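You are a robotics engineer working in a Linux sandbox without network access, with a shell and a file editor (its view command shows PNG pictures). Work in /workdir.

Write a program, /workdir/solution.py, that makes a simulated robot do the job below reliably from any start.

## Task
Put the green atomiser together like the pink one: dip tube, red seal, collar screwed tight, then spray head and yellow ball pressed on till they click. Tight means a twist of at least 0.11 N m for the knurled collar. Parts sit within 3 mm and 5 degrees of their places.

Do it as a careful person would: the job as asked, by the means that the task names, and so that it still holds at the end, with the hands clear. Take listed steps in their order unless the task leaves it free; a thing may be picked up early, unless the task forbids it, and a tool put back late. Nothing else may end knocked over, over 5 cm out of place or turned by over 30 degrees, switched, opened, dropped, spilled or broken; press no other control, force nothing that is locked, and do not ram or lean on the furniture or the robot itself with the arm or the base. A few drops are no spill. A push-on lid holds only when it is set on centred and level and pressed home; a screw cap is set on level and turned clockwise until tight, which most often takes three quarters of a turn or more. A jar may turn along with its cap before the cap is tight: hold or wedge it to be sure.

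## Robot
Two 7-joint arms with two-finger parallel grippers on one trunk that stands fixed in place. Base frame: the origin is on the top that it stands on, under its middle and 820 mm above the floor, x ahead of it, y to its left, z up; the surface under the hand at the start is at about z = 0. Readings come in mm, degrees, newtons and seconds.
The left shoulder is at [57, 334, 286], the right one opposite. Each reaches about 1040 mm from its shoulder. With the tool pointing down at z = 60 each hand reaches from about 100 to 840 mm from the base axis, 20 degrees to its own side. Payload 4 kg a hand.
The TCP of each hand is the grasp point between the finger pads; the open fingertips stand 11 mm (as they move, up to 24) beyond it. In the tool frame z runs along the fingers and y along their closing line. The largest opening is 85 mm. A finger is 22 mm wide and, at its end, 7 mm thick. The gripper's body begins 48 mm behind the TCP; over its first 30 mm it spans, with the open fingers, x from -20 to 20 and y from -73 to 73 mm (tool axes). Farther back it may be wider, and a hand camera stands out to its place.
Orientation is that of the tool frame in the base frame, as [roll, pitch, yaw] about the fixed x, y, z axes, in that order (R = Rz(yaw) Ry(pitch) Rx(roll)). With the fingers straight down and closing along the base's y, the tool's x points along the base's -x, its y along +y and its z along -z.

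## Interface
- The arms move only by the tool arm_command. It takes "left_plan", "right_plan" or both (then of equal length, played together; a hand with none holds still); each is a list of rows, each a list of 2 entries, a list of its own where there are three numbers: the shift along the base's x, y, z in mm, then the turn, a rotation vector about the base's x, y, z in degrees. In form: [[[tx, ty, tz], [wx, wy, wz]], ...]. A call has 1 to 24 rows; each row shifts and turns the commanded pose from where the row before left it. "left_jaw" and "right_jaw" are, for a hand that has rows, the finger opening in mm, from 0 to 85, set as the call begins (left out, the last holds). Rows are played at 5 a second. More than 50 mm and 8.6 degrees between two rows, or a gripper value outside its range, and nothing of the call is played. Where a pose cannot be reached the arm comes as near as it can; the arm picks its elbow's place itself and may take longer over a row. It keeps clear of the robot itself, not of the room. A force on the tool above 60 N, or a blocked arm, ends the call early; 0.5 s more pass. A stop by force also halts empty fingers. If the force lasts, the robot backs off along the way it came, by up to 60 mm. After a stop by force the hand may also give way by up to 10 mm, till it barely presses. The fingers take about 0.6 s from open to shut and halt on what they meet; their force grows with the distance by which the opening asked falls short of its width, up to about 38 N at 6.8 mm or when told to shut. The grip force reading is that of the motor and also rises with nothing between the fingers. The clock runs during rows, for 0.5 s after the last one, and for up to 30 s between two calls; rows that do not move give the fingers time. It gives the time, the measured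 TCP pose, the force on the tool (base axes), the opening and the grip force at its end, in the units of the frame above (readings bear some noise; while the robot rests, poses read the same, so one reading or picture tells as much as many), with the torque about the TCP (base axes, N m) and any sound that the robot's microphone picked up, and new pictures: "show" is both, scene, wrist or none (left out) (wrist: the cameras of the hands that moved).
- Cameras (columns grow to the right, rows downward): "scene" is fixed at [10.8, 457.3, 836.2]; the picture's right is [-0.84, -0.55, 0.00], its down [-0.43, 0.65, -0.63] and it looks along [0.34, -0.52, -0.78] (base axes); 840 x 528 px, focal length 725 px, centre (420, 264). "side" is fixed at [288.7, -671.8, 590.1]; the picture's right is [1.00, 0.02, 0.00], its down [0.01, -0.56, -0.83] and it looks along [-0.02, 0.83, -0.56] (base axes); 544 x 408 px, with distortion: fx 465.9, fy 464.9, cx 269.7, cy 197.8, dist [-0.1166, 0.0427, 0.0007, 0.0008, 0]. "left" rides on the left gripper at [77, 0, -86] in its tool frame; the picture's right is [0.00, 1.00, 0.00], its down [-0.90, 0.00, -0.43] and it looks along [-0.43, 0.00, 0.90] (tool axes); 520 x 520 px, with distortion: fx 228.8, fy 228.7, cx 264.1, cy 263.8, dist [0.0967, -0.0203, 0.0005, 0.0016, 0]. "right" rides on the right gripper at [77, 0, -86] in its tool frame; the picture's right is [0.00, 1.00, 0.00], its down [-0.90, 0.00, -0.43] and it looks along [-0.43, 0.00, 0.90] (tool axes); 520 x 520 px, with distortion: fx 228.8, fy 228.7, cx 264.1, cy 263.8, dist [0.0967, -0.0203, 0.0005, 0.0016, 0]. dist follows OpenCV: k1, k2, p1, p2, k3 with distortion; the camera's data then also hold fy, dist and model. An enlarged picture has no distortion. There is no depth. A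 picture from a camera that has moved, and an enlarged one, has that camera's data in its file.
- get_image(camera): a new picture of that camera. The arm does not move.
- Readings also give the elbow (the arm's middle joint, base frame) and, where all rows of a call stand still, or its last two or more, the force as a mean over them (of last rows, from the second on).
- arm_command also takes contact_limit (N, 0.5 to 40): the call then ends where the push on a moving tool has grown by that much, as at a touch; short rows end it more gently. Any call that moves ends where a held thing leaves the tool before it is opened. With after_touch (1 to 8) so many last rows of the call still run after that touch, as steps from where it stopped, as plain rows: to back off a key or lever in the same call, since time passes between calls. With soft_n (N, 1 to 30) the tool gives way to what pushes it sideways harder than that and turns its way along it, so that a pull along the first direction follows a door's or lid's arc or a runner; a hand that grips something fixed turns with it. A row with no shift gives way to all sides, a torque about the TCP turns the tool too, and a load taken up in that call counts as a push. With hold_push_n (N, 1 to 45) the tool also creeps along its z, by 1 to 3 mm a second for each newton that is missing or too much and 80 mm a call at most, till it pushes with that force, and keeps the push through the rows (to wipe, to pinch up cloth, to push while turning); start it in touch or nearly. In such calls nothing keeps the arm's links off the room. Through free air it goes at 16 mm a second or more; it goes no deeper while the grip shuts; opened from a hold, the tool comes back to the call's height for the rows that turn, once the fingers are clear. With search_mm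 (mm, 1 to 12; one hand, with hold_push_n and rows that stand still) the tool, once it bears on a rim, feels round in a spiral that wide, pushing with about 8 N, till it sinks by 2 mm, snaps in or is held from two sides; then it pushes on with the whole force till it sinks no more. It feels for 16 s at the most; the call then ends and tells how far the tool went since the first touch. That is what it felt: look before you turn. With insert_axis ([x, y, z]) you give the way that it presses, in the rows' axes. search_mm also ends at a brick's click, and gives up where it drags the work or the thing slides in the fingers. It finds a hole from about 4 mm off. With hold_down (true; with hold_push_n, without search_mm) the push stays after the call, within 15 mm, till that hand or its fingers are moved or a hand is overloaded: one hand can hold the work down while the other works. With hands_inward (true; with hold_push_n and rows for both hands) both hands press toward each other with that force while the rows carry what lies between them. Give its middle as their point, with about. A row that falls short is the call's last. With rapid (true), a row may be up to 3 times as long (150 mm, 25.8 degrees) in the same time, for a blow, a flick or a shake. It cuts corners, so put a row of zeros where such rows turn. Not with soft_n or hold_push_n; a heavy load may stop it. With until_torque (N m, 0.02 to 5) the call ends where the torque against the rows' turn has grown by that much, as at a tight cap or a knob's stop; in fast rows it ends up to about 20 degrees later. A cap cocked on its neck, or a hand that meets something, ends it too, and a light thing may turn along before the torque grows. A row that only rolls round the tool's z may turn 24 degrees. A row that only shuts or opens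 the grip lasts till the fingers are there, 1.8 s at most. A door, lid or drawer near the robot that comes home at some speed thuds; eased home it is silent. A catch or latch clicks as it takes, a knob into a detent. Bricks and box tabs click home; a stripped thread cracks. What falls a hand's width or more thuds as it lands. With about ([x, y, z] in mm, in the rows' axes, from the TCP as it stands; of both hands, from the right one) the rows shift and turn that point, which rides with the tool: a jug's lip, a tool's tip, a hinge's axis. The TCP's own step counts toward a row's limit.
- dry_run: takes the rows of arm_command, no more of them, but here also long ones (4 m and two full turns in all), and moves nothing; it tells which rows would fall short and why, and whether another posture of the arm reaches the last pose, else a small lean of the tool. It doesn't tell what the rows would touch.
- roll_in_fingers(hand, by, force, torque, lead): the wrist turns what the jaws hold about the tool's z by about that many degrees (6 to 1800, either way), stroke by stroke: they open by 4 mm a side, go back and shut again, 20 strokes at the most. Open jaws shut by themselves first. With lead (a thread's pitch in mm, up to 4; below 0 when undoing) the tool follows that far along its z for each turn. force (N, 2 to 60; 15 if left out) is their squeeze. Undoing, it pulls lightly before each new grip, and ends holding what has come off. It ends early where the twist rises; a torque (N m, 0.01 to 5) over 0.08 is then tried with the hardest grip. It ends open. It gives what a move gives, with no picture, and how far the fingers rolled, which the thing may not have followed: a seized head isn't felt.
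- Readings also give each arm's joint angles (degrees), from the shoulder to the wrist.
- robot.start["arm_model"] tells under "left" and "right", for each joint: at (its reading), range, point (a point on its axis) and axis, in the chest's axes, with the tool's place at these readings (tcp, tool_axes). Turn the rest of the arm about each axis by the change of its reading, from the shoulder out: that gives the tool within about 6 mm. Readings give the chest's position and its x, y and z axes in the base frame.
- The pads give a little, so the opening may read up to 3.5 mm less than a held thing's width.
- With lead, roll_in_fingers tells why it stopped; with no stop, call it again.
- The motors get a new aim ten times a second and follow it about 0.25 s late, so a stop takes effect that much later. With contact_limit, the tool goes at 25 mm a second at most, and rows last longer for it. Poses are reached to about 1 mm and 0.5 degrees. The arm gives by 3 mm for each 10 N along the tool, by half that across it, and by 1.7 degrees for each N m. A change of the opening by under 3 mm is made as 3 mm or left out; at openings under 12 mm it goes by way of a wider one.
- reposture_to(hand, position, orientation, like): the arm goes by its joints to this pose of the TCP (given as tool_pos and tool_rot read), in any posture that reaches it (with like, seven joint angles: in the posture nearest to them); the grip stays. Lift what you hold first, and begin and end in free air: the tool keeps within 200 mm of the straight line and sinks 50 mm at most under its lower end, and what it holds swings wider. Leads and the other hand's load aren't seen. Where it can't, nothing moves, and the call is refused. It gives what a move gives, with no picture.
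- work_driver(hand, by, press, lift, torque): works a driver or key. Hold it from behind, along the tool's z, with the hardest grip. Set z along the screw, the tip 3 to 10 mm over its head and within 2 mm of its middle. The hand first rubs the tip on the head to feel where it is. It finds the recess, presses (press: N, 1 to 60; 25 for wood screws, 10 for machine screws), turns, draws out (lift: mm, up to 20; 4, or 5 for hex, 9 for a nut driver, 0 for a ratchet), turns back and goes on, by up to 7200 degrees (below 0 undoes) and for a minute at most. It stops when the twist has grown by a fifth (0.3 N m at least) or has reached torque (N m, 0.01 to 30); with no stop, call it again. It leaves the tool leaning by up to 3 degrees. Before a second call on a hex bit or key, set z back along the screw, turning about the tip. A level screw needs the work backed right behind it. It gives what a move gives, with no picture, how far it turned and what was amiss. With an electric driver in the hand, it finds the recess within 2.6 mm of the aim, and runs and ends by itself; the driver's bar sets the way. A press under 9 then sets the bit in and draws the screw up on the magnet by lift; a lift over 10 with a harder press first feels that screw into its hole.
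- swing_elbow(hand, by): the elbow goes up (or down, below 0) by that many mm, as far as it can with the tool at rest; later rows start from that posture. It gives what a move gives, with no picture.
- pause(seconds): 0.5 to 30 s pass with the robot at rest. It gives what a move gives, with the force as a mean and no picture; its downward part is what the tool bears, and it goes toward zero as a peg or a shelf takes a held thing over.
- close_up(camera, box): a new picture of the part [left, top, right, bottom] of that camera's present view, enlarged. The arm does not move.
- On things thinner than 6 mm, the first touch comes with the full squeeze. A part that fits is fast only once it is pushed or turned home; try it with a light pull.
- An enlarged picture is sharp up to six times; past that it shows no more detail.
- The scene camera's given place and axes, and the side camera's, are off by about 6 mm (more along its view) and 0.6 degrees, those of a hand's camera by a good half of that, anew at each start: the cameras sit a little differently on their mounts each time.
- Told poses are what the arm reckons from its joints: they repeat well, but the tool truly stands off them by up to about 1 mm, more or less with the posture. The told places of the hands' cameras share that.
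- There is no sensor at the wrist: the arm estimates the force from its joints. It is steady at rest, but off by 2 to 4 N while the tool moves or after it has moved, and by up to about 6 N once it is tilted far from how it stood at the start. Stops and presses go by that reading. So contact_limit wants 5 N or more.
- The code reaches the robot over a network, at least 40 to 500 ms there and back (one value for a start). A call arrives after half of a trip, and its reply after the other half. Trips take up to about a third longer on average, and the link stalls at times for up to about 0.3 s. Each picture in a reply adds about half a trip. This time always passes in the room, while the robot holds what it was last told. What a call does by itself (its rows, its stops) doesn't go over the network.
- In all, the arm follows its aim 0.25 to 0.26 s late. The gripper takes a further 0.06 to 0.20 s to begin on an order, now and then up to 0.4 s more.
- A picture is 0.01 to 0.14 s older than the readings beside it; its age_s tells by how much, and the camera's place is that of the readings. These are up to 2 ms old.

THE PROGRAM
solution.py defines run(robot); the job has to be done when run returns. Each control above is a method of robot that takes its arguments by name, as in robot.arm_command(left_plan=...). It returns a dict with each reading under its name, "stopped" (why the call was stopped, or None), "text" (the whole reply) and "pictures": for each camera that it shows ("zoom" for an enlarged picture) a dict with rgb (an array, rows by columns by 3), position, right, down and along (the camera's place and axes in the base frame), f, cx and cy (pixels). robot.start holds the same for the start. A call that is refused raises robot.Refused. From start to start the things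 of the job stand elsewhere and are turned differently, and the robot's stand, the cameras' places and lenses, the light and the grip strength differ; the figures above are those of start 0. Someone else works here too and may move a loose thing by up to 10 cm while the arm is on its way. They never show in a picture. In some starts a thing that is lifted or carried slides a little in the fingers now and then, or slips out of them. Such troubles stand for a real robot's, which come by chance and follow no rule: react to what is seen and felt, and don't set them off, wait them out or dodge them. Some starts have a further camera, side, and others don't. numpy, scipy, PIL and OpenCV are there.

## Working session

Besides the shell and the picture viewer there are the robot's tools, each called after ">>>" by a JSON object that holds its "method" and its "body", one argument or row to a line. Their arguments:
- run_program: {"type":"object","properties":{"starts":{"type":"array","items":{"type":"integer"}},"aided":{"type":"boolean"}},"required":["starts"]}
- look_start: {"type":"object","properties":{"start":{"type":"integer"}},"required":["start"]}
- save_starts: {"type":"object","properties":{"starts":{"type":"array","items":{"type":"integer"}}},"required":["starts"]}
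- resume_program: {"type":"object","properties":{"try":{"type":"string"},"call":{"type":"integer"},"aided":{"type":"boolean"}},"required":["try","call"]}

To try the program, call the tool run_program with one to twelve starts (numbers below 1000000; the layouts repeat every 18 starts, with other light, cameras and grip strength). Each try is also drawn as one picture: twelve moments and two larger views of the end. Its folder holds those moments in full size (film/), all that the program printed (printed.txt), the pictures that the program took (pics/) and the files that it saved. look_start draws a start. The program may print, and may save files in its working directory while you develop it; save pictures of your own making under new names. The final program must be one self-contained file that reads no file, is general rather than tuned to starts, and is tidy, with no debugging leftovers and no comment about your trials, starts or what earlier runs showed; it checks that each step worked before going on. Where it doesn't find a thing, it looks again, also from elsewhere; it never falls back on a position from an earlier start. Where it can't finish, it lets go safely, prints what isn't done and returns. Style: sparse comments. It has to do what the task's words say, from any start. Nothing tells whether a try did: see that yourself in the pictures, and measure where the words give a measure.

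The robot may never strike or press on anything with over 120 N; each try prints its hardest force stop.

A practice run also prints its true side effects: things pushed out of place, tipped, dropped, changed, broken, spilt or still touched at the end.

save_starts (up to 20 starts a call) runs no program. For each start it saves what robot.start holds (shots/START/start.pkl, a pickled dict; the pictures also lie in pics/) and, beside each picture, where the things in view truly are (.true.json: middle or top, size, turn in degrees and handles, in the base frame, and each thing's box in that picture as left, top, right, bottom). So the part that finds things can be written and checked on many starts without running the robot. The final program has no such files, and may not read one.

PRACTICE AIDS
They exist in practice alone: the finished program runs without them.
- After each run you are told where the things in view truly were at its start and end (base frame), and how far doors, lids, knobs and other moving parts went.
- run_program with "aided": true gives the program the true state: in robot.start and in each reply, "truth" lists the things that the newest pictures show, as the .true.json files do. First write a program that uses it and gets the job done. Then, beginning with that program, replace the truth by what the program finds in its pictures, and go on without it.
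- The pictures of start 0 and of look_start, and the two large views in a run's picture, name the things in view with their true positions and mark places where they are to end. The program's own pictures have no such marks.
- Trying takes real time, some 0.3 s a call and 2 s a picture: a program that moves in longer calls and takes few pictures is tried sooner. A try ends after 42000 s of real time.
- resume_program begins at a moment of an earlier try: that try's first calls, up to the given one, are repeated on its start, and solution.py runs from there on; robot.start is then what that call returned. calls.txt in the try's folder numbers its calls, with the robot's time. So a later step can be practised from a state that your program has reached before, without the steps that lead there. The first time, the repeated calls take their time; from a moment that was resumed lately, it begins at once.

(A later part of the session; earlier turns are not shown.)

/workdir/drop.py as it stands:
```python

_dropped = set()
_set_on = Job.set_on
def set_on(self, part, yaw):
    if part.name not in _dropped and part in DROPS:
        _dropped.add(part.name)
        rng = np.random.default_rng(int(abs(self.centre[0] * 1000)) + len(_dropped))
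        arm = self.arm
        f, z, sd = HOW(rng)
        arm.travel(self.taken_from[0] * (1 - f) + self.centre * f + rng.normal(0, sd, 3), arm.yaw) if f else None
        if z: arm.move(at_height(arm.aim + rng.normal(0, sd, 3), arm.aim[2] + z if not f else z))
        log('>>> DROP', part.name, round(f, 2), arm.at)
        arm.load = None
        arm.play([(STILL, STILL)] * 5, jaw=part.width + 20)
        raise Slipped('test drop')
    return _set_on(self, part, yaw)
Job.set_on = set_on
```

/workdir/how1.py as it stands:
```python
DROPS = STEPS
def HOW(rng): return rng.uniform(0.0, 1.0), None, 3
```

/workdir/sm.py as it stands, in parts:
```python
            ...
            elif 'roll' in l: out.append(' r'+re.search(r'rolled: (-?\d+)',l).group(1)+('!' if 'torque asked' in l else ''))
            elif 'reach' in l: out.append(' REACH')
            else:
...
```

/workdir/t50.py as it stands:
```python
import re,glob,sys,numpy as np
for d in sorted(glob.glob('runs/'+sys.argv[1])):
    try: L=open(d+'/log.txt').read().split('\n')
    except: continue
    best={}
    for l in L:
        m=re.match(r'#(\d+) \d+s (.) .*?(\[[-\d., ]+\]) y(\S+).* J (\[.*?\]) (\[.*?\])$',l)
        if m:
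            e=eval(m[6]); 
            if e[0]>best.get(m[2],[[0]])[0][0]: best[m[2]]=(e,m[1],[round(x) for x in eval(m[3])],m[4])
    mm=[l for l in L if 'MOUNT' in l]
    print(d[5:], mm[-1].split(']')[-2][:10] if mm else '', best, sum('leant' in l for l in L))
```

>>> {"method": "run_program", "body": {
  "starts": [0,5,2,7],
  "aided": true
}}

```text
start 0: the program ran to its end; ended at 386 s after 217 calls; force stops 0; side effects: none; picture: runs/046_start0/film.png
truly, at the start (base frame, mm): dip tube middle [385.0, 125.0, 56.0], turned -98.0 degrees; neck seal middle [370.0, 203.0, 26.0], turned -98.0 degrees; knurled collar middle [282.0, 189.0, 21.0], turned -98.0 degrees; spray head middle [279.0, -168.0, 26.0], turned -98.0 degrees; squeeze ball middle [226.0, -235.0, 36.0], turned -98.0 degrees; roller heater lid middle [574.0, 302.0, 102.0], turned to -0.0 degrees (shut 0.0, open 95.0); nail lamp button middle [530.0, -186.0, 109.0], slid to -0.0 (shut 0.0, open 3.0); toothbrush charger plug middle [632.0, -275.0, 260.0], turned -98.0 degrees; nail lamp plug middle [658.0, -77.0, 260.0], turned -98.0 degrees; roller heater plug middle [714.0, 349.0, 260.0], turned -98.0 degrees; wax warmer plug middle [684.0, 121.0, 260.0], turned -98.0 degrees; ring box middle [562.0, -287.0, 497.0], turned -96.0 degrees; roller heater switch middle [495.0, 237.0, 28.0], turned to -0.0 degrees (shut 0.0, open 50.0); hair dryer switch middle [410.0, 372.0, 48.0], turned to -0.0 degrees (shut 0.0, open 50.0); finished pink atomiser middle [330.0, -246.0, 92.0], turned -98.0 degrees; nail lamp middle [517.0, -129.0, 53.0], turned -98.0 degrees
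truly, at the end (base frame, mm): dip tube middle [302.0, -86.0, 72.0], turned -94.0 degrees; neck seal middle [302.0, -87.0, 90.0], turned -95.0 degrees; knurled collar middle [302.0, -86.0, 86.0], turned -46.0 degrees; spray head middle [298.0, -86.0, 118.0], turned -98.0 degrees; squeeze ball middle [302.0, -87.0, 147.0], turned -77.0 degrees; lavender oil bottle pump middle [317.0, -602.0, 157.0], slid to -0.0 (shut 0.0, open 14.0); oil diffuser lid middle [459.0, -606.0, 108.0], turned to -0.0 degrees (shut 0.0, open 100.0); lavender oil bottle middle [323.0, -603.0, 67.0], turned -98.0 degrees; diffuser button middle [388.0, -596.0, 21.0], slid to -0.0 (shut 0.0, open 3.0); hot roller middle [425.0, 428.0, 30.0], turned 82.0 degrees; oil diffuser middle [456.0, -605.0, 45.0], turned -98.0 degrees; curling wand switch middle [229.0, -404.0, 44.0], turned to -0.0 degrees (shut 0.0, open 50.0); curling wand middle [221.0, -504.0, 18.0], turned -98.0 degrees; rechargeable cell middle [333.0, -419.0, 8.0], turned -78.0 degrees; hair dryer switch middle [410.0, 372.0, 48.0], turned to -0.0 degrees (shut 0.0, open 50.0); sprung minus contact middle [455.0, -444.0, 24.0], slid to -0.0 (shut 0.0, open 4.0)
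truly, parts that move: roller heater lid turns from 0 (shut) to 95 (open) degrees: -0 at the start, -0 to -0 on the way, -0 at the end; nail lamp button slides from 0 (shut) to 3 (open) mm: -0 at the start, -0 to -0 on the way, -0 at the end; roller heater switch turns from 0 (shut) to 50 (open) degrees: -0 at the start, -0 to -0 on the way, -0 at the end; hair dryer switch turns from 0 (shut) to 50 (open) degrees: -0 at the start, -0 to -0 on the way, -0 at the end; ring box lid turns from 0 (shut) to 115 (open) degrees: -0 at the start, -0 to -0 on the way, -0 at the end; cleaner start button slides from 0 (shut) to 3 (open) mm: -0 at the start, -0 to -0 on the way, -0 at the end; ultrasonic cleaner lid turns from 0 (shut) to 100 (open) degrees: -0 at the start, -0 to -0 on the way, -0 at the end; lavender oil bottle pump slides from 0 (shut) to 14 (open) mm: -0 at the start, -0 to -0 on the way, -0 at the end
The atomiser is put together.

start 5: the program ran to its end; ended at 817 s after 1209 calls; force stops 0; side effects: none; picture: runs/046_start5/film.png
truly, at the start (base frame, mm): dip tube middle [297.0, 178.0, 56.0], turned -92.0 degrees; neck seal middle [275.0, 254.0, 26.0], turned -92.0 degrees; knurled collar middle [189.0, 232.0, 21.0], turned -92.0 degrees; spray head middle [219.0, -124.0, 26.0], turned -92.0 degrees; squeeze ball middle [172.0, -196.0, 36.0], turned -92.0 degrees; wax warmer plug middle [596.0, 201.0, 260.0], turned -92.0 degrees; roller heater plug middle [605.0, 431.0, 260.0], turned -92.0 degrees; roller heater lid middle [469.0, 371.0, 102.0], turned to -0.0 degrees (shut 0.0, open 95.0); nail lamp button middle [471.0, -119.0, 109.0], slid to -0.0 (shut 0.0, open 3.0); ring box middle [512.0, -217.0, 497.0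], turned -91.0 degrees; toothbrush charger plug middle [580.0, -198.0, 260.0], turned -92.0 degrees; nail lamp plug middle [588.0, 1.0, 260.0], turned -92.0 degrees; ring box lid middle [511.0, -217.0, 519.0], turned to -0.0 degrees (shut 0.0, open 115.0); wax warmer cord middle [582.0, 213.0, 83.0]; roller heater switch middle [397.0, 299.0, 28.0], turned to -0.0 degrees (shut 0.0, open 50.0); roller heater middle [470.0, 371.0, 35.0], turned -92.0 degrees
truly, at the end (base frame, mm): dip tube middle [234.0, -40.0, 72.0], turned -89.0 degrees; neck seal middle [234.0, -40.0, 90.0], turned -89.0 degrees; knurled collar middle [189.0, 232.0, 21.0], turned -92.0 degrees; spray head middle [219.0, -124.0, 26.0], turned -92.0 degrees; squeeze ball middle [172.0, -196.0, 36.0], turned -92.0 degrees; lavender oil bottle pump middle [297.0, -553.0, 157.0], slid to -0.0 (shut 0.0, open 14.0); oil diffuser lid middle [438.0, -543.0, 108.0], turned to -0.0 degrees (shut 0.0, open 100.0); lavender oil bottle middle [303.0, -553.0, 67.0], turned -92.0 degrees; ultrasonic cleaner lid middle [461.0, 617.0, 99.0], turned to -0.0 degrees (shut 0.0, open 100.0); hot roller middle [309.0, 483.0, 30.0], turned 88.0 degrees; diffuser button middle [367.0, -540.0, 21.0], slid to -0.0 (shut 0.0, open 3.0); hair dryer switch middle [300.0, 426.0, 48.0], turned to -0.0 degrees (shut 0.0, open 50.0); cleaner start button middle [387.0, 570.0, 25.0], slid to -0.0 (shut 0.0, open 3.0); oil diffuser middle [436.0, -543.0, 45.0], turned -92.0 degrees; roller heater lid middle [469.0, 371.0, 102.0], turned to -0.0 degrees (shut 0.0, open 95.0); ultrasonic cleaner middle [456.0, 617.0, 48.0], turned -92.0 degrees
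truly, parts that move: roller heater lid turns from 0 (shut) to 95 (open) degrees: -0 at the start, -0 to -0 on the way, -0 at the end; nail lamp button slides from 0 (shut) to 3 (open) mm: -0 at the start, -0 to -0 on the way, -0 at the end; ring box lid turns from 0 (shut) to 115 (open) degrees: -0 at the start, -0 to -0 on the way, -0 at the end; roller heater switch turns from 0 (shut) to 50 (open) degrees: -0 at the start, -0 to -0 on the way, -0 at the end; hair dryer switch turns from 0 (shut) to 50 (open) degrees: -0 at the start, -0 to -0 on the way, -0 at the end; ultrasonic cleaner lid turns from 0 (shut) to 100 (open) degrees: -0 at the start, -0 to -0 on the way, -0 at the end; cleaner start button slides from 0 (shut) to 3 (open) mm: -0 at the start, -0 to -0 on the way, -0 at the end; wax heat dial turns from 0 (shut) to 140 (open) degrees: 0 at the start, 0 to 0 on the way, 0 at the end
Starting over: the collar is out of reach.
Starting over: the collar is out of reach.
Starting over: the collar is out of reach.
Starting over: the collar is out of reach.
Starting over: the collar is out of reach.
Starting over: the collar is out of reach.
Starting over: the collar is out of reach.
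Starting over: the collar is out of reach.
Starting over: the collar is out of reach.
Starting over: the collar is out of reach.
Starting over: the collar is out of reach.
Starting over: the collar is out of reach.
Starting over: the collar is out of reach.
Starting over: the collar is out of reach.
Starting over: the collar is out of reach.
Stopped: too many tries. Not done: collar, spray head, ball.

start 2: the program ran to its end; ended at 446 s after 1236 calls; force stops 0; side effects: none; picture: runs/046_start2/film.png
truly, at the start (base frame, mm): dip tube middle [310.0, 241.0, 56.0], turned -77.0 degrees; neck seal middle [269.0, 309.0, 26.0], turned -77.0 degrees; knurled collar middle [192.0, 266.0, 21.0], turned -77.0 degrees; spray head middle [313.0, -71.0, 26.0], turned -77.0 degrees; squeeze ball middle [286.0, -152.0, 36.0], turned -77.0 degrees; roller heater plug middle [542.0, 565.0, 260.0], turned -77.0 degrees; wax warmer plug middle [593.0, 341.0, 260.0], turned -77.0 degrees; hair dryer plug middle [524.0, 643.0, 260.0], turned -77.0 degrees; roller heater lid middle [426.0, 473.0, 102.0], turned to -0.0 degrees (shut 0.0, open 95.0); make-up lamp switch middle [657.0, 58.0, 375.0], turned to 50.0 degrees (shut 0.0, open 50.0); nail lamp button middle [554.0, -1.0, 109.0], slid to -0.0 (shut 0.0, open 3.0); wax warmer cord middle [576.0, 349.0, 83.0]; roller heater cord middle [525.0, 571.0, 82.0]; green atomiser bottle middle [305.0, 15.0, 49.0], turned -77.0 degrees; nail lamp plug middle [637.0, 146.0, 260.0], turned -77.0 degrees; ring box middle [619.0, -85.0, 497.0], turned -76.0 degrees
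truly, at the end (base frame, mm): dip tube middle [305.0, 15.0, 72.0], turned -77.0 degrees; neck seal middle [305.0, 16.0, 90.0], turned -107.0 degrees; knurled collar middle [192.0, 266.0, 21.0], turned -77.0 degrees; spray head middle [313.0, -71.0, 26.0], turned -77.0 degrees; squeeze ball middle [286.0, -152.0, 36.0], turned -77.0 degrees; roller heater lid middle [426.0, 473.0, 102.0], turned to -0.0 degrees (shut 0.0, open 95.0); roller heater plug middle [542.0, 565.0, 260.0], turned -77.0 degrees; lavender oil bottle pump middle [499.0, -464.0, 157.0], slid to -0.0 (shut 0.0, open 14.0); hair dryer plug middle [524.0, 643.0, 260.0], turned -77.0 degrees; ultrasonic cleaner lid middle [354.0, 708.0, 99.0], turned to -0.0 degrees (shut 0.0, open 100.0); hair dryer switch middle [248.0, 482.0, 48.0], turned to -0.0 degrees (shut 0.0, open 50.0); hot roller middle [243.0, 539.0, 30.0], turned 103.0 degrees; hair dryer cord middle [441.0, 626.0, 56.0]; cleaner start button middle [295.0, 643.0, 25.0], slid to -0.0 (shut 0.0, open 3.0); roller heater middle [427.0, 473.0, 35.0], turned -77.0 degrees; roller heater cord middle [525.0, 571.0, 82.0]
truly, parts that move: roller heater lid turns from 0 (shut) to 95 (open) degrees: -0 at the start, -0 to -0 on the way, -0 at the end; make-up lamp switch turns from 0 (shut) to 50 (open) degrees: 50 at the start, 50 to 50 on the way, 50 at the end; nail lamp button slides from 0 (shut) to 3 (open) mm: -0 at the start, -0 to -0 on the way, -0 at the end; hair dryer switch turns from 0 (shut) to 50 (open) degrees: -0 at the start, -0 to -0 on the way, -0 at the end; ultrasonic cleaner lid turns from 0 (shut) to 100 (open) degrees: -0 at the start, -0 to -0 on the way, -0 at the end; cleaner start button slides from 0 (shut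) to 3 (open) mm: -0 at the start, -0 to -0 on the way, -0 at the end; lavender oil bottle pump slides from 0 (shut) to 14 (open) mm: -0 at the start, -0 to -0 on the way, -0 at the end; wax heat dial turns from 0 (shut) to 140 (open) degrees: 0 at the start, 0 to 0 on the way, 0 at the end
Starting over: the collar is out of reach.
Starting over: the collar is out of reach.
Starting over: the collar is out of reach.
Starting over: the collar is out of reach.
Starting over: the collar is out of reach.
Starting over: the collar is out of reach.
Starting over: the collar is out of reach.
Starting over: the collar is out of reach.
Starting over: the collar is out of reach.
Starting over: the collar is out of reach.
Starting over: the collar is out of reach.
Starting over: the collar is out of reach.
Starting over: the collar is out of reach.
Starting over: the collar is out of reach.
Starting over: the collar is out of reach.
Stopped: too many tries. Not done: collar, spray head, ball.

start 7: the program ran to its end; ended at 399 s after 225 calls; force stops 0; side effects: none; picture: runs/046_start7/film.png
truly, at the start (base frame, mm): dip tube middle [390.0, 101.0, 56.0], turned -102.0 degrees; neck seal middle [381.0, 180.0, 26.0], turned -102.0 degrees; knurled collar middle [293.0, 173.0, 21.0], turned -102.0 degrees; spray head middle [262.0, -183.0, 26.0], turned -102.0 degrees; squeeze ball middle [203.0, -246.0, 36.0], turned -102.0 degrees; wax heat dial middle [451.0, 63.0, 40.0], turned to 0.0 degrees (shut 0.0, open 140.0); roller heater lid middle [593.0, 262.0, 102.0], turned to -0.0 degrees (shut 0.0, open 95.0); make-up lamp switch middle [628.0, -211.0, 375.0], turned to 50.0 degrees (shut 0.0, open 50.0); ring box middle [534.0, -324.0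, 497.0], turned -101.0 degrees; roller heater switch middle [509.0, 203.0, 28.0], turned to -0.0 degrees (shut 0.0, open 50.0); wax warmer middle [537.0, 44.0, 38.0], turned -102.0 degrees; nail lamp plug middle [647.0, -123.0, 260.0], turned -102.0 degrees; nail lamp button middle [510.0, -221.0, 109.0], slid to -0.0 (shut 0.0, open 3.0); hair dryer switch middle [435.0, 345.0, 48.0], turned to -0.0 degrees (shut 0.0, open 50.0); hair dryer middle [411.0, 316.0, 36.0], turned -102.0 degrees; toothbrush charger plug middle [605.0, -318.0, 260.0], turned -102.0 degrees
truly, at the end (base frame, mm): dip tube middle [291.0, -103.0, 72.0], turned -102.0 degrees; neck seal middle [291.0, -104.0, 90.0], turned -104.0 degrees; knurled collar middle [291.0, -103.0, 86.0], turned -52.0 degrees; spray head middle [287.0, -102.0, 118.0], turned -102.0 degrees; squeeze ball middle [291.0, -104.0, 147.0], turned -72.0 degrees; lavender oil bottle pump middle [266.0, -619.0, 157.0], slid to -0.0 (shut 0.0, open 14.0); oil diffuser lid middle [407.0, -634.0, 108.0], turned to -0.0 degrees (shut 0.0, open 100.0); oil diffuser plug middle [544.0, -602.0, 260.0], turned -102.0 degrees; lavender oil bottle middle [272.0, -620.0, 67.0], turned -102.0 degrees; diffuser button middle [336.0, -619.0, 21.0], slid to -0.0 (shut 0.0, open 3.0); sprung minus contact middle [416.0, -472.0, 24.0], slid to -0.0 (shut 0.0, open 4.0); oil diffuser middle [404.0, -633.0, 45.0], turned -102.0 degrees; oil diffuser cord middle [532.0, -588.0, 83.0]; rechargeable cell middle [296.0, -437.0, 8.0], turned -82.0 degrees; battery charger middle [428.0, -475.0, 14.0], turned -102.0 degrees; curling wand plug middle [586.0, -406.0, 260.0], turned -102.0 degrees
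truly, parts that move: wax heat dial turns from 0 (shut) to 140 (open) degrees: 0 at the start, 0 to 0 on the way, 0 at the end; roller heater lid turns from 0 (shut) to 95 (open) degrees: -0 at the start, -0 to -0 on the way, -0 at the end; make-up lamp switch turns from 0 (shut) to 50 (open) degrees: 50 at the start, 50 to 50 on the way, 50 at the end; roller heater switch turns from 0 (shut) to 50 (open) degrees: -0 at the start, -0 to -0 on the way, -0 at the end; nail lamp button slides from 0 (shut) to 3 (open) mm: -0 at the start, -0 to -0 on the way, -0 at the end; hair dryer switch turns from 0 (shut) to 50 (open) degrees: -0 at the start, -0 to -0 on the way, -0 at the end; cleaner start button slides from 0 (shut) to 3 (open) mm: -0 at the start, -0 to -0 on the way, -0 at the end; ultrasonic cleaner lid turns from 0 (shut) to 100 (open) degrees: -0 at the start, -0 to -0 on the way, -0 at the end
The atomiser is put together.
```

```bash
cd /workdir && sed -i "s/elif 'reach' in l: out.append(' REACH')/elif ' swin ' in l: pass\n            elif 'reach' in l: out.append(' REACH')/" sm.py && python3 t50.py '046*' | cut -c1-200; python3 sm.py 046_start0 046_start7; grep -A12 "== screw" runs/046_start7/log.txt | sed -E "s/gap [0-9.]*//; s/\['left hand out[^]]*\]//" | cut -c1-250
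```

```text
046_start0  [301.24 - {'l': ([336, 186, 569], '136', [302, -86, 109], '-40'), 'r': ([298, -130, 569], '53', [385, 125, 99], '0')} 0
046_start2  [304.84   {'l': ([271, 235, 638], '13', [323, 9, 114], '-10'), 'r': ([289, -218, 620], '27', [324, 20, 111], '10')} 0
046_start5  [232.92 - {'l': ([332, 341, 607], '762', [331, 26, 270], '0'), 'r': ([263, -91, 566], '47', [296, 178, 97], '0')} 0
046_start7  [ 290.27  {'l': ([310, 210, 603], '141', [290, -101, 216], '26'), 'r': ([279, -135, 587], '50', [390, 101, 98], '-0')} 0
## 046_start0 ['#217', '386s']
 M[6.7,-1.9,-6.2] M[-4.4,0.8,6.2] .37 .26 .27 .96 .75
  dip: .79 rg12.0 set_o .97 H(-0.9,-0.1,28.5 l1,0 .79) drop_ z86.4 l-0,0 .66 .99
  seal: .99 lg19.2 set_o .72 H(-0.8,-0.1,23.9 l1,-0 .92) T125.8 press push_ z88.4 l0,0 .77 .93
  coll: .91 lg29.6 set_o .80 H(-0.8,-0.3,27.8 l0,-0 .94) T111.4 screw r500 r463! r2! z77.3 l0,0 .86 .95
  spra: .95 lg18.1 set_o .86 H(0.4,-0.1,26.0 l0,0 .94) T136.7 press snap@17 push_ z104.6 l1,0 .94 strai .72 .00
  ball: .93 lg30.4 set_o .94 H(0.9,-0.1,42.9 l-1,-0 .96) T167.9 press snap@30 push_ z124.2 l1,0 .99 strai .67 <The atomiser is put together.>
   T p tube [302,-86,72] y-94 t0; k seal [302,-87,90] y-95 t0; collar [302,-86,86] y-46 t0; y head [298,-86,118] y-98 t0; e ball [302,-87,147] y-77 t0; bottle [302,-86,49] y-98 t0
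## 046_start7 ['#225', '399s']
 M[3.0,-2.6,-1.5] M[-5.7,0.8,3.7] .29 .93 .78
  dip: .76 rg11.5 set_o .98 H(-0.5,0.2,27.9 l0,0 .82) T114.1 drop_ z85.9 l-1,0 .72 .99
  seal: .95 lg19.2 set_o .70 H(0.4,-0.0,24.7 l0,-0 .89) T126.7 press push_ z88.0 l-0,0 .74 .89
  coll: .87 lg29.2 set_o .77 H(-0.4,-0.2,27.6 l-0,-0 .92) T110.7 screw r500 r467! r2! z77.5 l0,-0 .85 .89
  spra: .92 lg18.1 set_o .84 H(0.8,0.1,26.6 l0,-0 .94) T137.8 press push_ z108.0 l1,0 .91 snap@22 z104.3 l0,-2 .92 strai .72 .00
  ball: .88 lg30.0 set_o .67 H(1.1,-0.1,41.9 l-0,-1 .93) press snap@24 push_ z124.2 l1,-0 .99 strai .65 <The atomiser is put together.>
   T p tube [291,-103,72] y-102 t0; k seal [291,-104,90] y-104 t0; collar [291,-103,86] y-52 t0; y head [287,-102,118] y-102 t1; e ball [291,-104,147] y-72 t1; bottle [291,-103,49] y-102 t0
== screw_down collar
#127 186s l  {'hold_push_n': 6} [290.3, -103.2, 110.6] y70 F [0, 0, 7]      J [59, 37, -5, 93, 4, 50, 44] [196, 117, 622]
#128 187s l  {'hold_push_n': 6} [290.2, -103.2, 110.4] y30 F [-1, 1, 5]      J [52, 38, -17, 93, 14, 51, 76] [224, 131, 618]
#129 189s l  {'hold_push_n': 6} [290.2, -103.0, 110.2] y-10 F [2, -2, 5]      J [45, 40, -28, 93, 23, 52, 108] [255, 146, 610]
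#130 191s l  {'hold_push_n': 6} [290.2, -102.9, 110.1] y-50 F [1, -2, 5]      J [38, 43, -39, 93, 32, 55, 141] [287, 159, 596]
#131 192s l  {'jaw': 43.2} [290.1, -102.9, 109.9] y-50 F [1, -2, 0]      J [38, 43, -39, 93, 32, 55, 141] [287, 159, 596]
#132 193s l   [291.1, -102.7, 107.8] y-50 F [0, -1, 1]      J [38, 43, -39, 93, 32, 55, 141] [288, 158, 595]
#133 236s l roll {'by': 500, 'force': 20, 'torque': 0.2, 'lead': 2} [290.5, -102.1, 105.3] y-10 F [0, 0, 1]   ['fingers rolled: 500.0', 'strokes: 4']   J [37, 44, -41, 94, 34, 54, 99] [294, 162, 593]
#134 288s l roll {'by': 500, 'force': 20, 'torque': 0.2, 'lead': 2} [290.0, -101.2, 104.9] y110 tilt0.6,-1.0 F [2, -2, 0]  the twist at the wrist rose to the torque asked for ['fingers rolled: 467.0', 'strokes: 5']   J [54, 37, -12, 95, 10, 48, -2] [
#135 300s l roll {'by': 500, 'force': 20, 'torque': 0.2, 'lead': 2} [290.1, -101.1, 104.6] y103 tilt0.5,-1.2 F [-1, -1, 1]  the twist at the wrist rose to the torque asked for ['fingers rolled: 2.0', 'strokes: 2']   J [53, 37, -14, 96, 12, 47, 5] [21
#136 301s l   [289.7, -101.2, 150.2] y103 tilt0.5,-1.3 F [0, -2, 0]      J [52, 34, -16, 93, 11, 54, 6] [207, 152, 638]
#137 302s l   [289.7, -101.3, 150.0] y70 tilt0.7,-1.2 F [0, -2, 0]      J [46, 35, -25, 92, 17, 55, 34] [231, 163, 632]
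#138 303s l   [289.9, -101.2, 147.7] y70 tilt0.7,-1.2 F [0, 0, 0]      J [46, 35, -25, 92, 17, 55, 34] [231, 161, 631]
```

```bash
cd /workdir && cat main.py dev2.py drop.py how1.py > solution.py
```

```text
(no output)
```

>>> {"method": "run_program", "body": {
  "starts": [0,2,5,6,7,9],
  "aided": true
}}

```text
start 0: the program ran to its end; ended at 941 s after 558 calls; force stops 0; side effects: none; picture: runs/047_start0/film.png
truly, at the start (base frame, mm): dip tube middle [385.0, 125.0, 56.0], turned -98.0 degrees; neck seal middle [370.0, 203.0, 26.0], turned -98.0 degrees; knurled collar middle [282.0, 189.0, 21.0], turned -98.0 degrees; spray head middle [279.0, -168.0, 26.0], turned -98.0 degrees; squeeze ball middle [226.0, -235.0, 36.0], turned -98.0 degrees; roller heater lid middle [574.0, 302.0, 102.0], turned to -0.0 degrees (shut 0.0, open 95.0); nail lamp button middle [530.0, -186.0, 109.0], slid to -0.0 (shut 0.0, open 3.0); toothbrush charger plug middle [632.0, -275.0, 260.0], turned -98.0 degrees; nail lamp plug middle [658.0, -77.0, 260.0], turned -98.0 degrees; roller heater plug middle [714.0, 349.0, 260.0], turned -98.0 degrees; wax warmer plug middle [684.0, 121.0, 260.0], turned -98.0 degrees; ring box middle [562.0, -287.0, 497.0], turned -96.0 degrees; roller heater switch middle [495.0, 237.0, 28.0], turned to -0.0 degrees (shut 0.0, open 50.0); hair dryer switch middle [410.0, 372.0, 48.0], turned to -0.0 degrees (shut 0.0, open 50.0); finished pink atomiser middle [330.0, -246.0, 92.0], turned -98.0 degrees; nail lamp middle [517.0, -129.0, 53.0], turned -98.0 degrees
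truly, at the end (base frame, mm): dip tube middle [302.0, -85.0, 72.0], turned 170.0 degrees; neck seal middle [302.0, -86.0, 90.0], turned -105.0 degrees; knurled collar middle [302.0, -86.0, 86.0], turned -127.0 degrees; spray head middle [298.0, -85.0, 118.0], turned -98.0 degrees; squeeze ball middle [301.0, -86.0, 147.0], turned -147.0 degrees; lavender oil bottle pump middle [317.0, -602.0, 157.0], slid to -0.0 (shut 0.0, open 14.0); oil diffuser lid middle [459.0, -606.0, 108.0], turned to -0.0 degrees (shut 0.0, open 100.0); lavender oil bottle middle [323.0, -603.0, 67.0], turned -98.0 degrees; diffuser button middle [388.0, -596.0, 21.0], slid to -0.0 (shut 0.0, open 3.0); oil diffuser middle [456.0, -605.0, 45.0], turned -98.0 degrees; hot roller middle [425.0, 428.0, 30.0], turned 82.0 degrees; curling wand switch middle [229.0, -404.0, 44.0], turned to -0.0 degrees (shut 0.0, open 50.0); curling wand middle [221.0, -504.0, 18.0], turned -98.0 degrees; rechargeable cell middle [333.0, -419.0, 8.0], turned -78.0 degrees; hair dryer switch middle [410.0, 372.0, 48.0], turned to -0.0 degrees (shut 0.0, open 50.0); sprung minus contact middle [455.0, -444.0, 24.0], slid to -0.0 (shut 0.0, open 4.0)
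truly, parts that move: roller heater lid turns from 0 (shut) to 95 (open) degrees: -0 at the start, -0 to -0 on the way, -0 at the end; nail lamp button slides from 0 (shut) to 3 (open) mm: -0 at the start, -0 to -0 on the way, -0 at the end; roller heater switch turns from 0 (shut) to 50 (open) degrees: -0 at the start, -0 to -0 on the way, -0 at the end; hair dryer switch turns from 0 (shut) to 50 (open) degrees: -0 at the start, -0 to -0 on the way, -0 at the end; ring box lid turns from 0 (shut) to 115 (open) degrees: -0 at the start, -0 to -0 on the way, -0 at the end; cleaner start button slides from 0 (shut) to 3 (open) mm: -0 at the start, -0 to -0 on the way, -0 at the end; ultrasonic cleaner lid turns from 0 (shut) to 100 (open) degrees: -0 at the start, -0 to -0 on the way, -0 at the end; lavender oil bottle pump slides from 0 (shut) to 14 (open) mm: -0 at the start, -0 to -0 on the way, -0 at the end
Starting over: test drop.
Starting over: the dip tube had fallen over and now lies in the open.
Starting over: test drop.
Starting over: test drop.
Starting over: the collar is no longer where it was.
Starting over: test drop.
Starting over: the spray head had fallen over and now lies in the open.
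Starting over: the spray head has been stood up.
Starting over: test drop.
Starting over: the ball had fallen over and now lies in the open.
Starting over: the ball has been stood up.
The atomiser is put together.

start 2: the program ran to its end; ended at 441 s after 181 calls; force stops 0; side effects: none; picture: runs/047_start2/film.png
truly, at the start (base frame, mm): dip tube middle [310.0, 241.0, 56.0], turned -77.0 degrees; neck seal middle [269.0, 309.0, 26.0], turned -77.0 degrees; knurled collar middle [192.0, 266.0, 21.0], turned -77.0 degrees; spray head middle [313.0, -71.0, 26.0], turned -77.0 degrees; squeeze ball middle [286.0, -152.0, 36.0], turned -77.0 degrees; roller heater plug middle [542.0, 565.0, 260.0], turned -77.0 degrees; wax warmer plug middle [593.0, 341.0, 260.0], turned -77.0 degrees; hair dryer plug middle [524.0, 643.0, 260.0], turned -77.0 degrees; roller heater lid middle [426.0, 473.0, 102.0], turned to -0.0 degrees (shut 0.0, open 95.0); make-up lamp switch middle [657.0, 58.0, 375.0], turned to 50.0 degrees (shut 0.0, open 50.0); nail lamp button middle [554.0, -1.0, 109.0], slid to -0.0 (shut 0.0, open 3.0); wax warmer cord middle [576.0, 349.0, 83.0]; roller heater cord middle [525.0, 571.0, 82.0]; green atomiser bottle middle [305.0, 15.0, 49.0], turned -77.0 degrees; nail lamp plug middle [637.0, 146.0, 260.0], turned -77.0 degrees; ring box middle [619.0, -85.0, 497.0], turned -76.0 degrees
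truly, at the end (base frame, mm): dip tube middle [301.0, 42.0, 66.0], turned -82.0 degrees; neck seal middle [269.0, 309.0, 26.0], turned -77.0 degrees; knurled collar middle [192.0, 266.0, 21.0], turned -77.0 degrees; spray head middle [313.0, -71.0, 26.0], turned -77.0 degrees; squeeze ball middle [286.0, -152.0, 36.0], turned -77.0 degrees; roller heater lid middle [426.0, 473.0, 102.0], turned to -0.0 degrees (shut 0.0, open 95.0); roller heater plug middle [542.0, 565.0, 260.0], turned -77.0 degrees; lavender oil bottle pump middle [499.0, -464.0, 157.0], slid to -0.0 (shut 0.0, open 14.0); hair dryer plug middle [524.0, 643.0, 260.0], turned -77.0 degrees; ultrasonic cleaner lid middle [354.0, 708.0, 99.0], turned to -0.0 degrees (shut 0.0, open 100.0); hair dryer switch middle [248.0, 482.0, 48.0], turned to -0.0 degrees (shut 0.0, open 50.0); hot roller middle [243.0, 539.0, 30.0], turned 103.0 degrees; hair dryer cord middle [441.0, 626.0, 56.0]; cleaner start button middle [295.0, 643.0, 25.0], slid to -0.0 (shut 0.0, open 3.0); roller heater middle [427.0, 473.0, 35.0], turned -77.0 degrees; roller heater cord middle [525.0, 571.0, 82.0]
truly, parts that move: roller heater lid turns from 0 (shut) to 95 (open) degrees: -0 at the start, -0 to -0 on the way, -0 at the end; make-up lamp switch turns from 0 (shut) to 50 (open) degrees: 50 at the start, 50 to 50 on the way, 50 at the end; nail lamp button slides from 0 (shut) to 3 (open) mm: -0 at the start, -0 to -0 on the way, -0 at the end; hair dryer switch turns from 0 (shut) to 50 (open) degrees: -0 at the start, -0 to -0 on the way, -0 at the end; ultrasonic cleaner lid turns from 0 (shut) to 100 (open) degrees: -0 at the start, -0 to -0 on the way, -0 at the end; cleaner start button slides from 0 (shut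) to 3 (open) mm: -0 at the start, -0 to -0 on the way, -0 at the end; lavender oil bottle pump slides from 0 (shut) to 14 (open) mm: -0 at the start, -0 to -0 on the way, -0 at the end; wax heat dial turns from 0 (shut) to 140 (open) degrees: 0 at the start, 0 to 0 on the way, 0 at the end
Starting over: test drop.
Stopped: the dip tube was not found. Not done: dip tube, seal, collar, spray head, ball.

start 5: the program ran to its end; ended at 991 s after 469 calls; force stops 0; side effects: none; picture: runs/047_start5/film.png
truly, at the start (base frame, mm): dip tube middle [297.0, 178.0, 56.0], turned -92.0 degrees; neck seal middle [275.0, 254.0, 26.0], turned -92.0 degrees; knurled collar middle [189.0, 232.0, 21.0], turned -92.0 degrees; spray head middle [219.0, -124.0, 26.0], turned -92.0 degrees; squeeze ball middle [172.0, -196.0, 36.0], turned -92.0 degrees; wax warmer plug middle [596.0, 201.0, 260.0], turned -92.0 degrees; roller heater plug middle [605.0, 431.0, 260.0], turned -92.0 degrees; roller heater lid middle [469.0, 371.0, 102.0], turned to -0.0 degrees (shut 0.0, open 95.0); nail lamp button middle [471.0, -119.0, 109.0], slid to -0.0 (shut 0.0, open 3.0); ring box middle [512.0, -217.0, 497.0], turned -91.0 degrees; toothbrush charger plug middle [580.0, -198.0, 260.0], turned -92.0 degrees; nail lamp plug middle [588.0, 1.0, 260.0], turned -92.0 degrees; ring box lid middle [511.0, -217.0, 519.0], turned to -0.0 degrees (shut 0.0, open 115.0); wax warmer cord middle [582.0, 213.0, 83.0]; roller heater switch middle [397.0, 299.0, 28.0], turned to -0.0 degrees (shut 0.0, open 50.0); roller heater middle [470.0, 371.0, 35.0], turned -92.0 degrees
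truly, at the end (base frame, mm): dip tube middle [234.0, -40.0, 72.0], turned 175.0 degrees; neck seal middle [234.0, -40.0, 90.0], turned -130.0 degrees; knurled collar middle [233.0, -40.0, 86.0], turned -32.0 degrees; spray head middle [230.0, -40.0, 118.0], turned -93.0 degrees; squeeze ball middle [80.0, -234.0, 16.0], turned -126.0 degrees; lavender oil bottle pump middle [297.0, -553.0, 157.0], slid to -0.0 (shut 0.0, open 14.0); oil diffuser lid middle [438.0, -543.0, 108.0], turned to -0.0 degrees (shut 0.0, open 100.0); lavender oil bottle middle [303.0, -553.0, 67.0], turned -92.0 degrees; ultrasonic cleaner lid middle [461.0, 617.0, 99.0], turned to -0.0 degrees (shut 0.0, open 100.0); hot roller middle [309.0, 483.0, 30.0], turned 88.0 degrees; diffuser button middle [367.0, -540.0, 21.0], slid to -0.0 (shut 0.0, open 3.0); hair dryer switch middle [300.0, 426.0, 48.0], turned to -0.0 degrees (shut 0.0, open 50.0); cleaner start button middle [387.0, 570.0, 25.0], slid to -0.0 (shut 0.0, open 3.0); oil diffuser middle [436.0, -543.0, 45.0], turned -92.0 degrees; roller heater lid middle [469.0, 371.0, 102.0], turned to -0.0 degrees (shut 0.0, open 95.0); ultrasonic cleaner middle [456.0, 617.0, 48.0], turned -92.0 degrees
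truly, parts that move: roller heater lid turns from 0 (shut) to 95 (open) degrees: -0 at the start, -0 to -0 on the way, -0 at the end; nail lamp button slides from 0 (shut) to 3 (open) mm: -0 at the start, -0 to -0 on the way, -0 at the end; ring box lid turns from 0 (shut) to 115 (open) degrees: -0 at the start, -0 to -0 on the way, -0 at the end; roller heater switch turns from 0 (shut) to 50 (open) degrees: -0 at the start, -0 to -0 on the way, -0 at the end; hair dryer switch turns from 0 (shut) to 50 (open) degrees: -0 at the start, -0 to -0 on the way, -0 at the end; ultrasonic cleaner lid turns from 0 (shut) to 100 (open) degrees: -0 at the start, -0 to -0 on the way, -0 at the end; cleaner start button slides from 0 (shut) to 3 (open) mm: -0 at the start, -0 to -0 on the way, -0 at the end; wax heat dial turns from 0 (shut) to 140 (open) degrees: 0 at the start, 0 to 0 on the way, 0 at the end
Starting over: test drop.
Starting over: the dip tube had fallen over and now lies in the open.
Starting over: test drop.
Starting over: the seal slipped out of the fingers.
Starting over: test drop.
Starting over: test drop.
Starting over: the spray head had fallen over and now lies in the open.
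Starting over: the spray head has been stood up.
Starting over: test drop.
Stopped: the ball was not found. Not done: ball.

start 6: the program ran to its end; ended at 1137 s after 650 calls; force stops 0; side effects: none; picture: runs/047_start6/film.png
truly, at the start (base frame, mm): dip tube middle [336.0, 196.0, 56.0], turned -87.0 degrees; neck seal middle [307.0, 270.0, 26.0], turned -87.0 degrees; knurled collar middle [223.0, 240.0, 21.0], turned -87.0 degrees; spray head middle [286.0, -112.0, 26.0], turned -87.0 degrees; squeeze ball middle [246.0, -188.0, 36.0], turned -87.0 degrees; wax warmer plug middle [631.0, 247.0, 260.0], turned -87.0 degrees; roller heater plug middle [618.0, 477.0, 260.0], turned -87.0 degrees; roller heater lid middle [489.0, 405.0, 102.0], turned to -0.0 degrees (shut 0.0, open 95.0); nail lamp button middle [536.0, -84.0, 109.0], slid to -0.0 (shut 0.0, open 3.0); nail lamp plug middle [642.0, 47.0, 260.0], turned -87.0 degrees; green atomiser bottle middle [293.0, -27.0, 49.0], turned -87.0 degrees; hair dryer plug middle [614.0, 557.0, 260.0], turned -87.0 degrees; finished pink atomiser middle [351.0, -179.0, 92.0], turned -87.0 degrees; ring box middle [586.0, -177.0, 497.0], turned -85.0 degrees; toothbrush charger plug middle [653.0, -152.0, 260.0], turned -87.0 degrees; nail lamp middle [513.0, -30.0, 53.0], turned -87.0 degrees
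truly, at the end (base frame, mm): dip tube middle [293.0, -27.0, 72.0], turned 59.0 degrees; neck seal middle [293.0, -27.0, 90.0], turned -77.0 degrees; knurled collar middle [292.0, -26.0, 86.0], turned -93.0 degrees; spray head middle [289.0, -27.0, 118.0], turned -86.0 degrees; squeeze ball middle [293.0, -27.0, 147.0], turned -9.0 degrees; lavender oil bottle pump middle [404.0, -531.0, 157.0], slid to -0.0 (shut 0.0, open 14.0); lavender oil bottle middle [410.0, -531.0, 67.0], turned -87.0 degrees; ultrasonic cleaner lid middle [457.0, 648.0, 99.0], turned to -0.0 degrees (shut 0.0, open 100.0); hair dryer switch middle [315.0, 443.0, 48.0], turned to -0.0 degrees (shut 0.0, open 50.0); hot roller middle [319.0, 501.0, 30.0], turned 93.0 degrees; cleaner start button middle [388.0, 594.0, 25.0], slid to -0.0 (shut 0.0, open 3.0); oil diffuser lid middle [544.0, -509.0, 108.0], turned to -0.0 degrees (shut 0.0, open 100.0); roller heater lid middle [489.0, 405.0, 102.0], turned to -0.0 degrees (shut 0.0, open 95.0); hair dryer middle [299.0, 409.0, 36.0], turned -87.0 degrees; curling wand middle [291.0, -452.0, 18.0], turned -87.0 degrees; diffuser button middle [472.0, -513.0, 21.0], slid to -0.0 (shut 0.0, open 3.0)
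truly, parts that move: roller heater lid turns from 0 (shut) to 95 (open) degrees: -0 at the start, -0 to -0 on the way, -0 at the end; nail lamp button slides from 0 (shut) to 3 (open) mm: -0 at the start, -0 to -0 on the way, -0 at the end; hair dryer switch turns from 0 (shut) to 50 (open) degrees: -0 at the start, -0 to -0 on the way, -0 at the end; ring box lid turns from 0 (shut) to 115 (open) degrees: -0 at the start, -0 to -0 on the way, -0 at the end; ultrasonic cleaner lid turns from 0 (shut) to 100 (open) degrees: -0 at the start, -0 to -0 on the way, -0 at the end; cleaner start button slides from 0 (shut) to 3 (open) mm: -0 at the start, -0 to -0 on the way, -0 at the end; lavender oil bottle pump slides from 0 (shut) to 14 (open) mm: -0 at the start, -0 to -0 on the way, -0 at the end; oil diffuser lid turns from 0 (shut) to 100 (open) degrees: -0 at the start, -0 to -0 on the way, -0 at the end
Starting over: test drop.
Starting over: the dip tube had fallen over and now lies in the open.
Starting over: the fingers did not close on the dip tube.
Starting over: test drop.
Starting over: test drop.
Starting over: test drop.
Starting over: the spray head had fallen over and now lies in the open.
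Starting over: the spray head has been stood up.
Starting over: test drop.
Starting over: the ball had fallen over and now lies in the open.
Starting over: the ball has been stood up.
The atomiser is put together.

start 7: the program ran to its end; ended at 1058 s after 625 calls; force stops 0; side effects: none; picture: runs/047_start7/film.png
truly, at the start (base frame, mm): dip tube middle [390.0, 101.0, 56.0], turned -102.0 degrees; neck seal middle [381.0, 180.0, 26.0], turned -102.0 degrees; knurled collar middle [293.0, 173.0, 21.0], turned -102.0 degrees; spray head middle [262.0, -183.0, 26.0], turned -102.0 degrees; squeeze ball middle [203.0, -246.0, 36.0], turned -102.0 degrees; wax heat dial middle [451.0, 63.0, 40.0], turned to 0.0 degrees (shut 0.0, open 140.0); roller heater lid middle [593.0, 262.0, 102.0], turned to -0.0 degrees (shut 0.0, open 95.0); make-up lamp switch middle [628.0, -211.0, 375.0], turned to 50.0 degrees (shut 0.0, open 50.0); ring box middle [534.0, -324.0, 497.0], turned -101.0 degrees; roller heater switch middle [509.0, 203.0, 28.0], turned to -0.0 degrees (shut 0.0, open 50.0); wax warmer middle [537.0, 44.0, 38.0], turned -102.0 degrees; nail lamp plug middle [647.0, -123.0, 260.0], turned -102.0 degrees; nail lamp button middle [510.0, -221.0, 109.0], slid to -0.0 (shut 0.0, open 3.0); hair dryer switch middle [435.0, 345.0, 48.0], turned to -0.0 degrees (shut 0.0, open 50.0); hair dryer middle [411.0, 316.0, 36.0], turned -102.0 degrees; toothbrush charger plug middle [605.0, -318.0, 260.0], turned -102.0 degrees
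truly, at the end (base frame, mm): dip tube middle [291.0, -102.0, 72.0], turned 5.0 degrees; neck seal middle [291.0, -102.0, 90.0], turned -141.0 degrees; knurled collar middle [291.0, -103.0, 86.0], turned -130.0 degrees; spray head middle [287.0, -102.0, 118.0], turned -101.0 degrees; squeeze ball middle [292.0, -103.0, 147.0], turned -36.0 degrees; lavender oil bottle pump middle [266.0, -619.0, 157.0], slid to -0.0 (shut 0.0, open 14.0); oil diffuser lid middle [407.0, -634.0, 108.0], turned to -0.0 degrees (shut 0.0, open 100.0); lavender oil bottle middle [272.0, -620.0, 67.0], turned -102.0 degrees; diffuser button middle [336.0, -619.0, 21.0], slid to -0.0 (shut 0.0, open 3.0); sprung minus contact middle [416.0, -472.0, 24.0], slid to -0.0 (shut 0.0, open 4.0); oil diffuser middle [404.0, -633.0, 45.0], turned -102.0 degrees; oil diffuser cord middle [532.0, -588.0, 83.0]; rechargeable cell middle [296.0, -437.0, 8.0], turned -82.0 degrees; battery charger middle [428.0, -475.0, 14.0], turned -102.0 degrees; curling wand plug middle [586.0, -406.0, 260.0], turned -102.0 degrees; curling wand switch middle [193.0, -414.0, 44.0], turned to -0.0 degrees (shut 0.0, open 50.0)
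truly, parts that move: wax heat dial turns from 0 (shut) to 140 (open) degrees: 0 at the start, 0 to 0 on the way, 0 at the end; roller heater lid turns from 0 (shut) to 95 (open) degrees: -0 at the start, -0 to -0 on the way, -0 at the end; make-up lamp switch turns from 0 (shut) to 50 (open) degrees: 50 at the start, 50 to 50 on the way, 50 at the end; roller heater switch turns from 0 (shut) to 50 (open) degrees: -0 at the start, -0 to -0 on the way, -0 at the end; nail lamp button slides from 0 (shut) to 3 (open) mm: -0 at the start, -0 to -0 on the way, -0 at the end; hair dryer switch turns from 0 (shut) to 50 (open) degrees: -0 at the start, -0 to -0 on the way, -0 at the end; cleaner start button slides from 0 (shut) to 3 (open) mm: -0 at the start, -0 to -0 on the way, -0 at the end; ultrasonic cleaner lid turns from 0 (shut) to 100 (open) degrees: -0 at the start, -0 to -0 on the way, -0 at the end
Starting over: test drop.
Starting over: the dip tube had fallen over and now lies in the open.
Starting over: test drop.
Starting over: the seal slipped out of the fingers.
Starting over: test drop.
Starting over: test drop.
Starting over: the spray head had fallen over and now lies in the open.
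Starting over: the spray head slipped out of the fingers.
Starting over: the spray head slipped out of the fingers.
Starting over: the spray head had fallen over and now lies in the open.
Starting over: the spray head has been stood up.
Starting over: test drop.
Starting over: the ball had fallen over and now lies in the open.
Starting over: the ball has been stood up.
The atomiser is put together.

start 9: the program ran to its end; ended at 458 s after 244 calls; force stops 0; side effects: none; picture: runs/047_start9/film.png
truly, at the start (base frame, mm): dip tube middle [323.0, 238.0, 56.0], turned -78.0 degrees; neck seal middle [283.0, 307.0, 26.0], turned -78.0 degrees; knurled collar middle [205.0, 265.0, 21.0], turned -78.0 degrees; spray head middle [322.0, -74.0, 26.0], turned -78.0 degrees; squeeze ball middle [294.0, -155.0, 36.0], turned -78.0 degrees; wax warmer plug middle [607.0, 334.0, 260.0], turned -78.0 degrees; roller heater lid middle [443.0, 468.0, 102.0], turned to -0.0 degrees (shut 0.0, open 95.0); roller heater plug middle [559.0, 559.0, 260.0], turned -78.0 degrees; finished pink atomiser middle [396.0, -130.0, 92.0], turned -78.0 degrees; nail lamp button middle [564.0, -7.0, 109.0], slid to -0.0 (shut 0.0, open 3.0); green atomiser bottle middle [315.0, 12.0, 49.0], turned -78.0 degrees; roller heater switch middle [390.0, 380.0, 28.0], turned to -0.0 degrees (shut 0.0, open 50.0); make-up lamp switch middle [667.0, 50.0, 375.0], turned to 50.0 degrees (shut 0.0, open 50.0); wax warmer cord middle [591.0, 342.0, 83.0]; hair dryer plug middle [543.0, 637.0, 260.0], turned -78.0 degrees; ring box middle [628.0, -92.0, 497.0], turned -77.0 degrees
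truly, at the end (base frame, mm): dip tube middle [315.0, 13.0, 72.0], turned 45.0 degrees; neck seal middle [315.0, 11.0, 101.0], turned -71.0 degrees; knurled collar middle [205.0, 265.0, 21.0], turned -78.0 degrees; spray head middle [322.0, -74.0, 26.0], turned -78.0 degrees; squeeze ball middle [294.0, -155.0, 36.0], turned -78.0 degrees; roller heater lid middle [443.0, 468.0, 102.0], turned to -0.0 degrees (shut 0.0, open 95.0); lavender oil bottle pump middle [502.0, -470.0, 157.0], slid to -0.0 (shut 0.0, open 14.0); roller heater plug middle [559.0, 559.0, 260.0], turned -78.0 degrees; hair dryer plug middle [543.0, 637.0, 260.0], turned -78.0 degrees; hair dryer switch middle [265.0, 479.0, 48.0], turned to -0.0 degrees (shut 0.0, open 50.0); ultrasonic cleaner lid middle [374.0, 704.0, 99.0], turned to -0.0 degrees (shut 0.0, open 100.0); hot roller middle [260.0, 537.0, 30.0], turned 102.0 degrees; hair dryer cord middle [460.0, 621.0, 56.0]; cleaner start button middle [314.0, 640.0, 25.0], slid to -0.0 (shut 0.0, open 3.0); hair dryer middle [255.0, 444.0, 36.0], turned -78.0 degrees; roller heater middle [443.0, 468.0, 35.0], turned -78.0 degrees
truly, parts that move: roller heater lid turns from 0 (shut) to 95 (open) degrees: -0 at the start, -0 to -0 on the way, -0 at the end; nail lamp button slides from 0 (shut) to 3 (open) mm: -0 at the start, -0 to -0 on the way, -0 at the end; roller heater switch turns from 0 (shut) to 50 (open) degrees: -0 at the start, -0 to -0 on the way, -0 at the end; make-up lamp switch turns from 0 (shut) to 50 (open) degrees: 50 at the start, 50 to 50 on the way, 50 at the end; hair dryer switch turns from 0 (shut) to 50 (open) degrees: -0 at the start, -0 to -0 on the way, -0 at the end; ultrasonic cleaner lid turns from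 0 (shut) to 100 (open) degrees: -0 at the start, -0 to -0 on the way, -0 at the end; cleaner start button slides from 0 (shut) to 3 (open) mm: -0 at the start, -0 to -0 on the way, -0 at the end; lavender oil bottle pump slides from 0 (shut) to 14 (open) mm: -0 at the start, -0 to -0 on the way, -0 at the end
Starting over: test drop.
Starting over: the dip tube had fallen over and now lies in the open.
Starting over: test drop.
Starting over: the seal slipped out of the fingers.
Stopped: the seal did not go home. Not done: seal, collar, spray head, ball.
```

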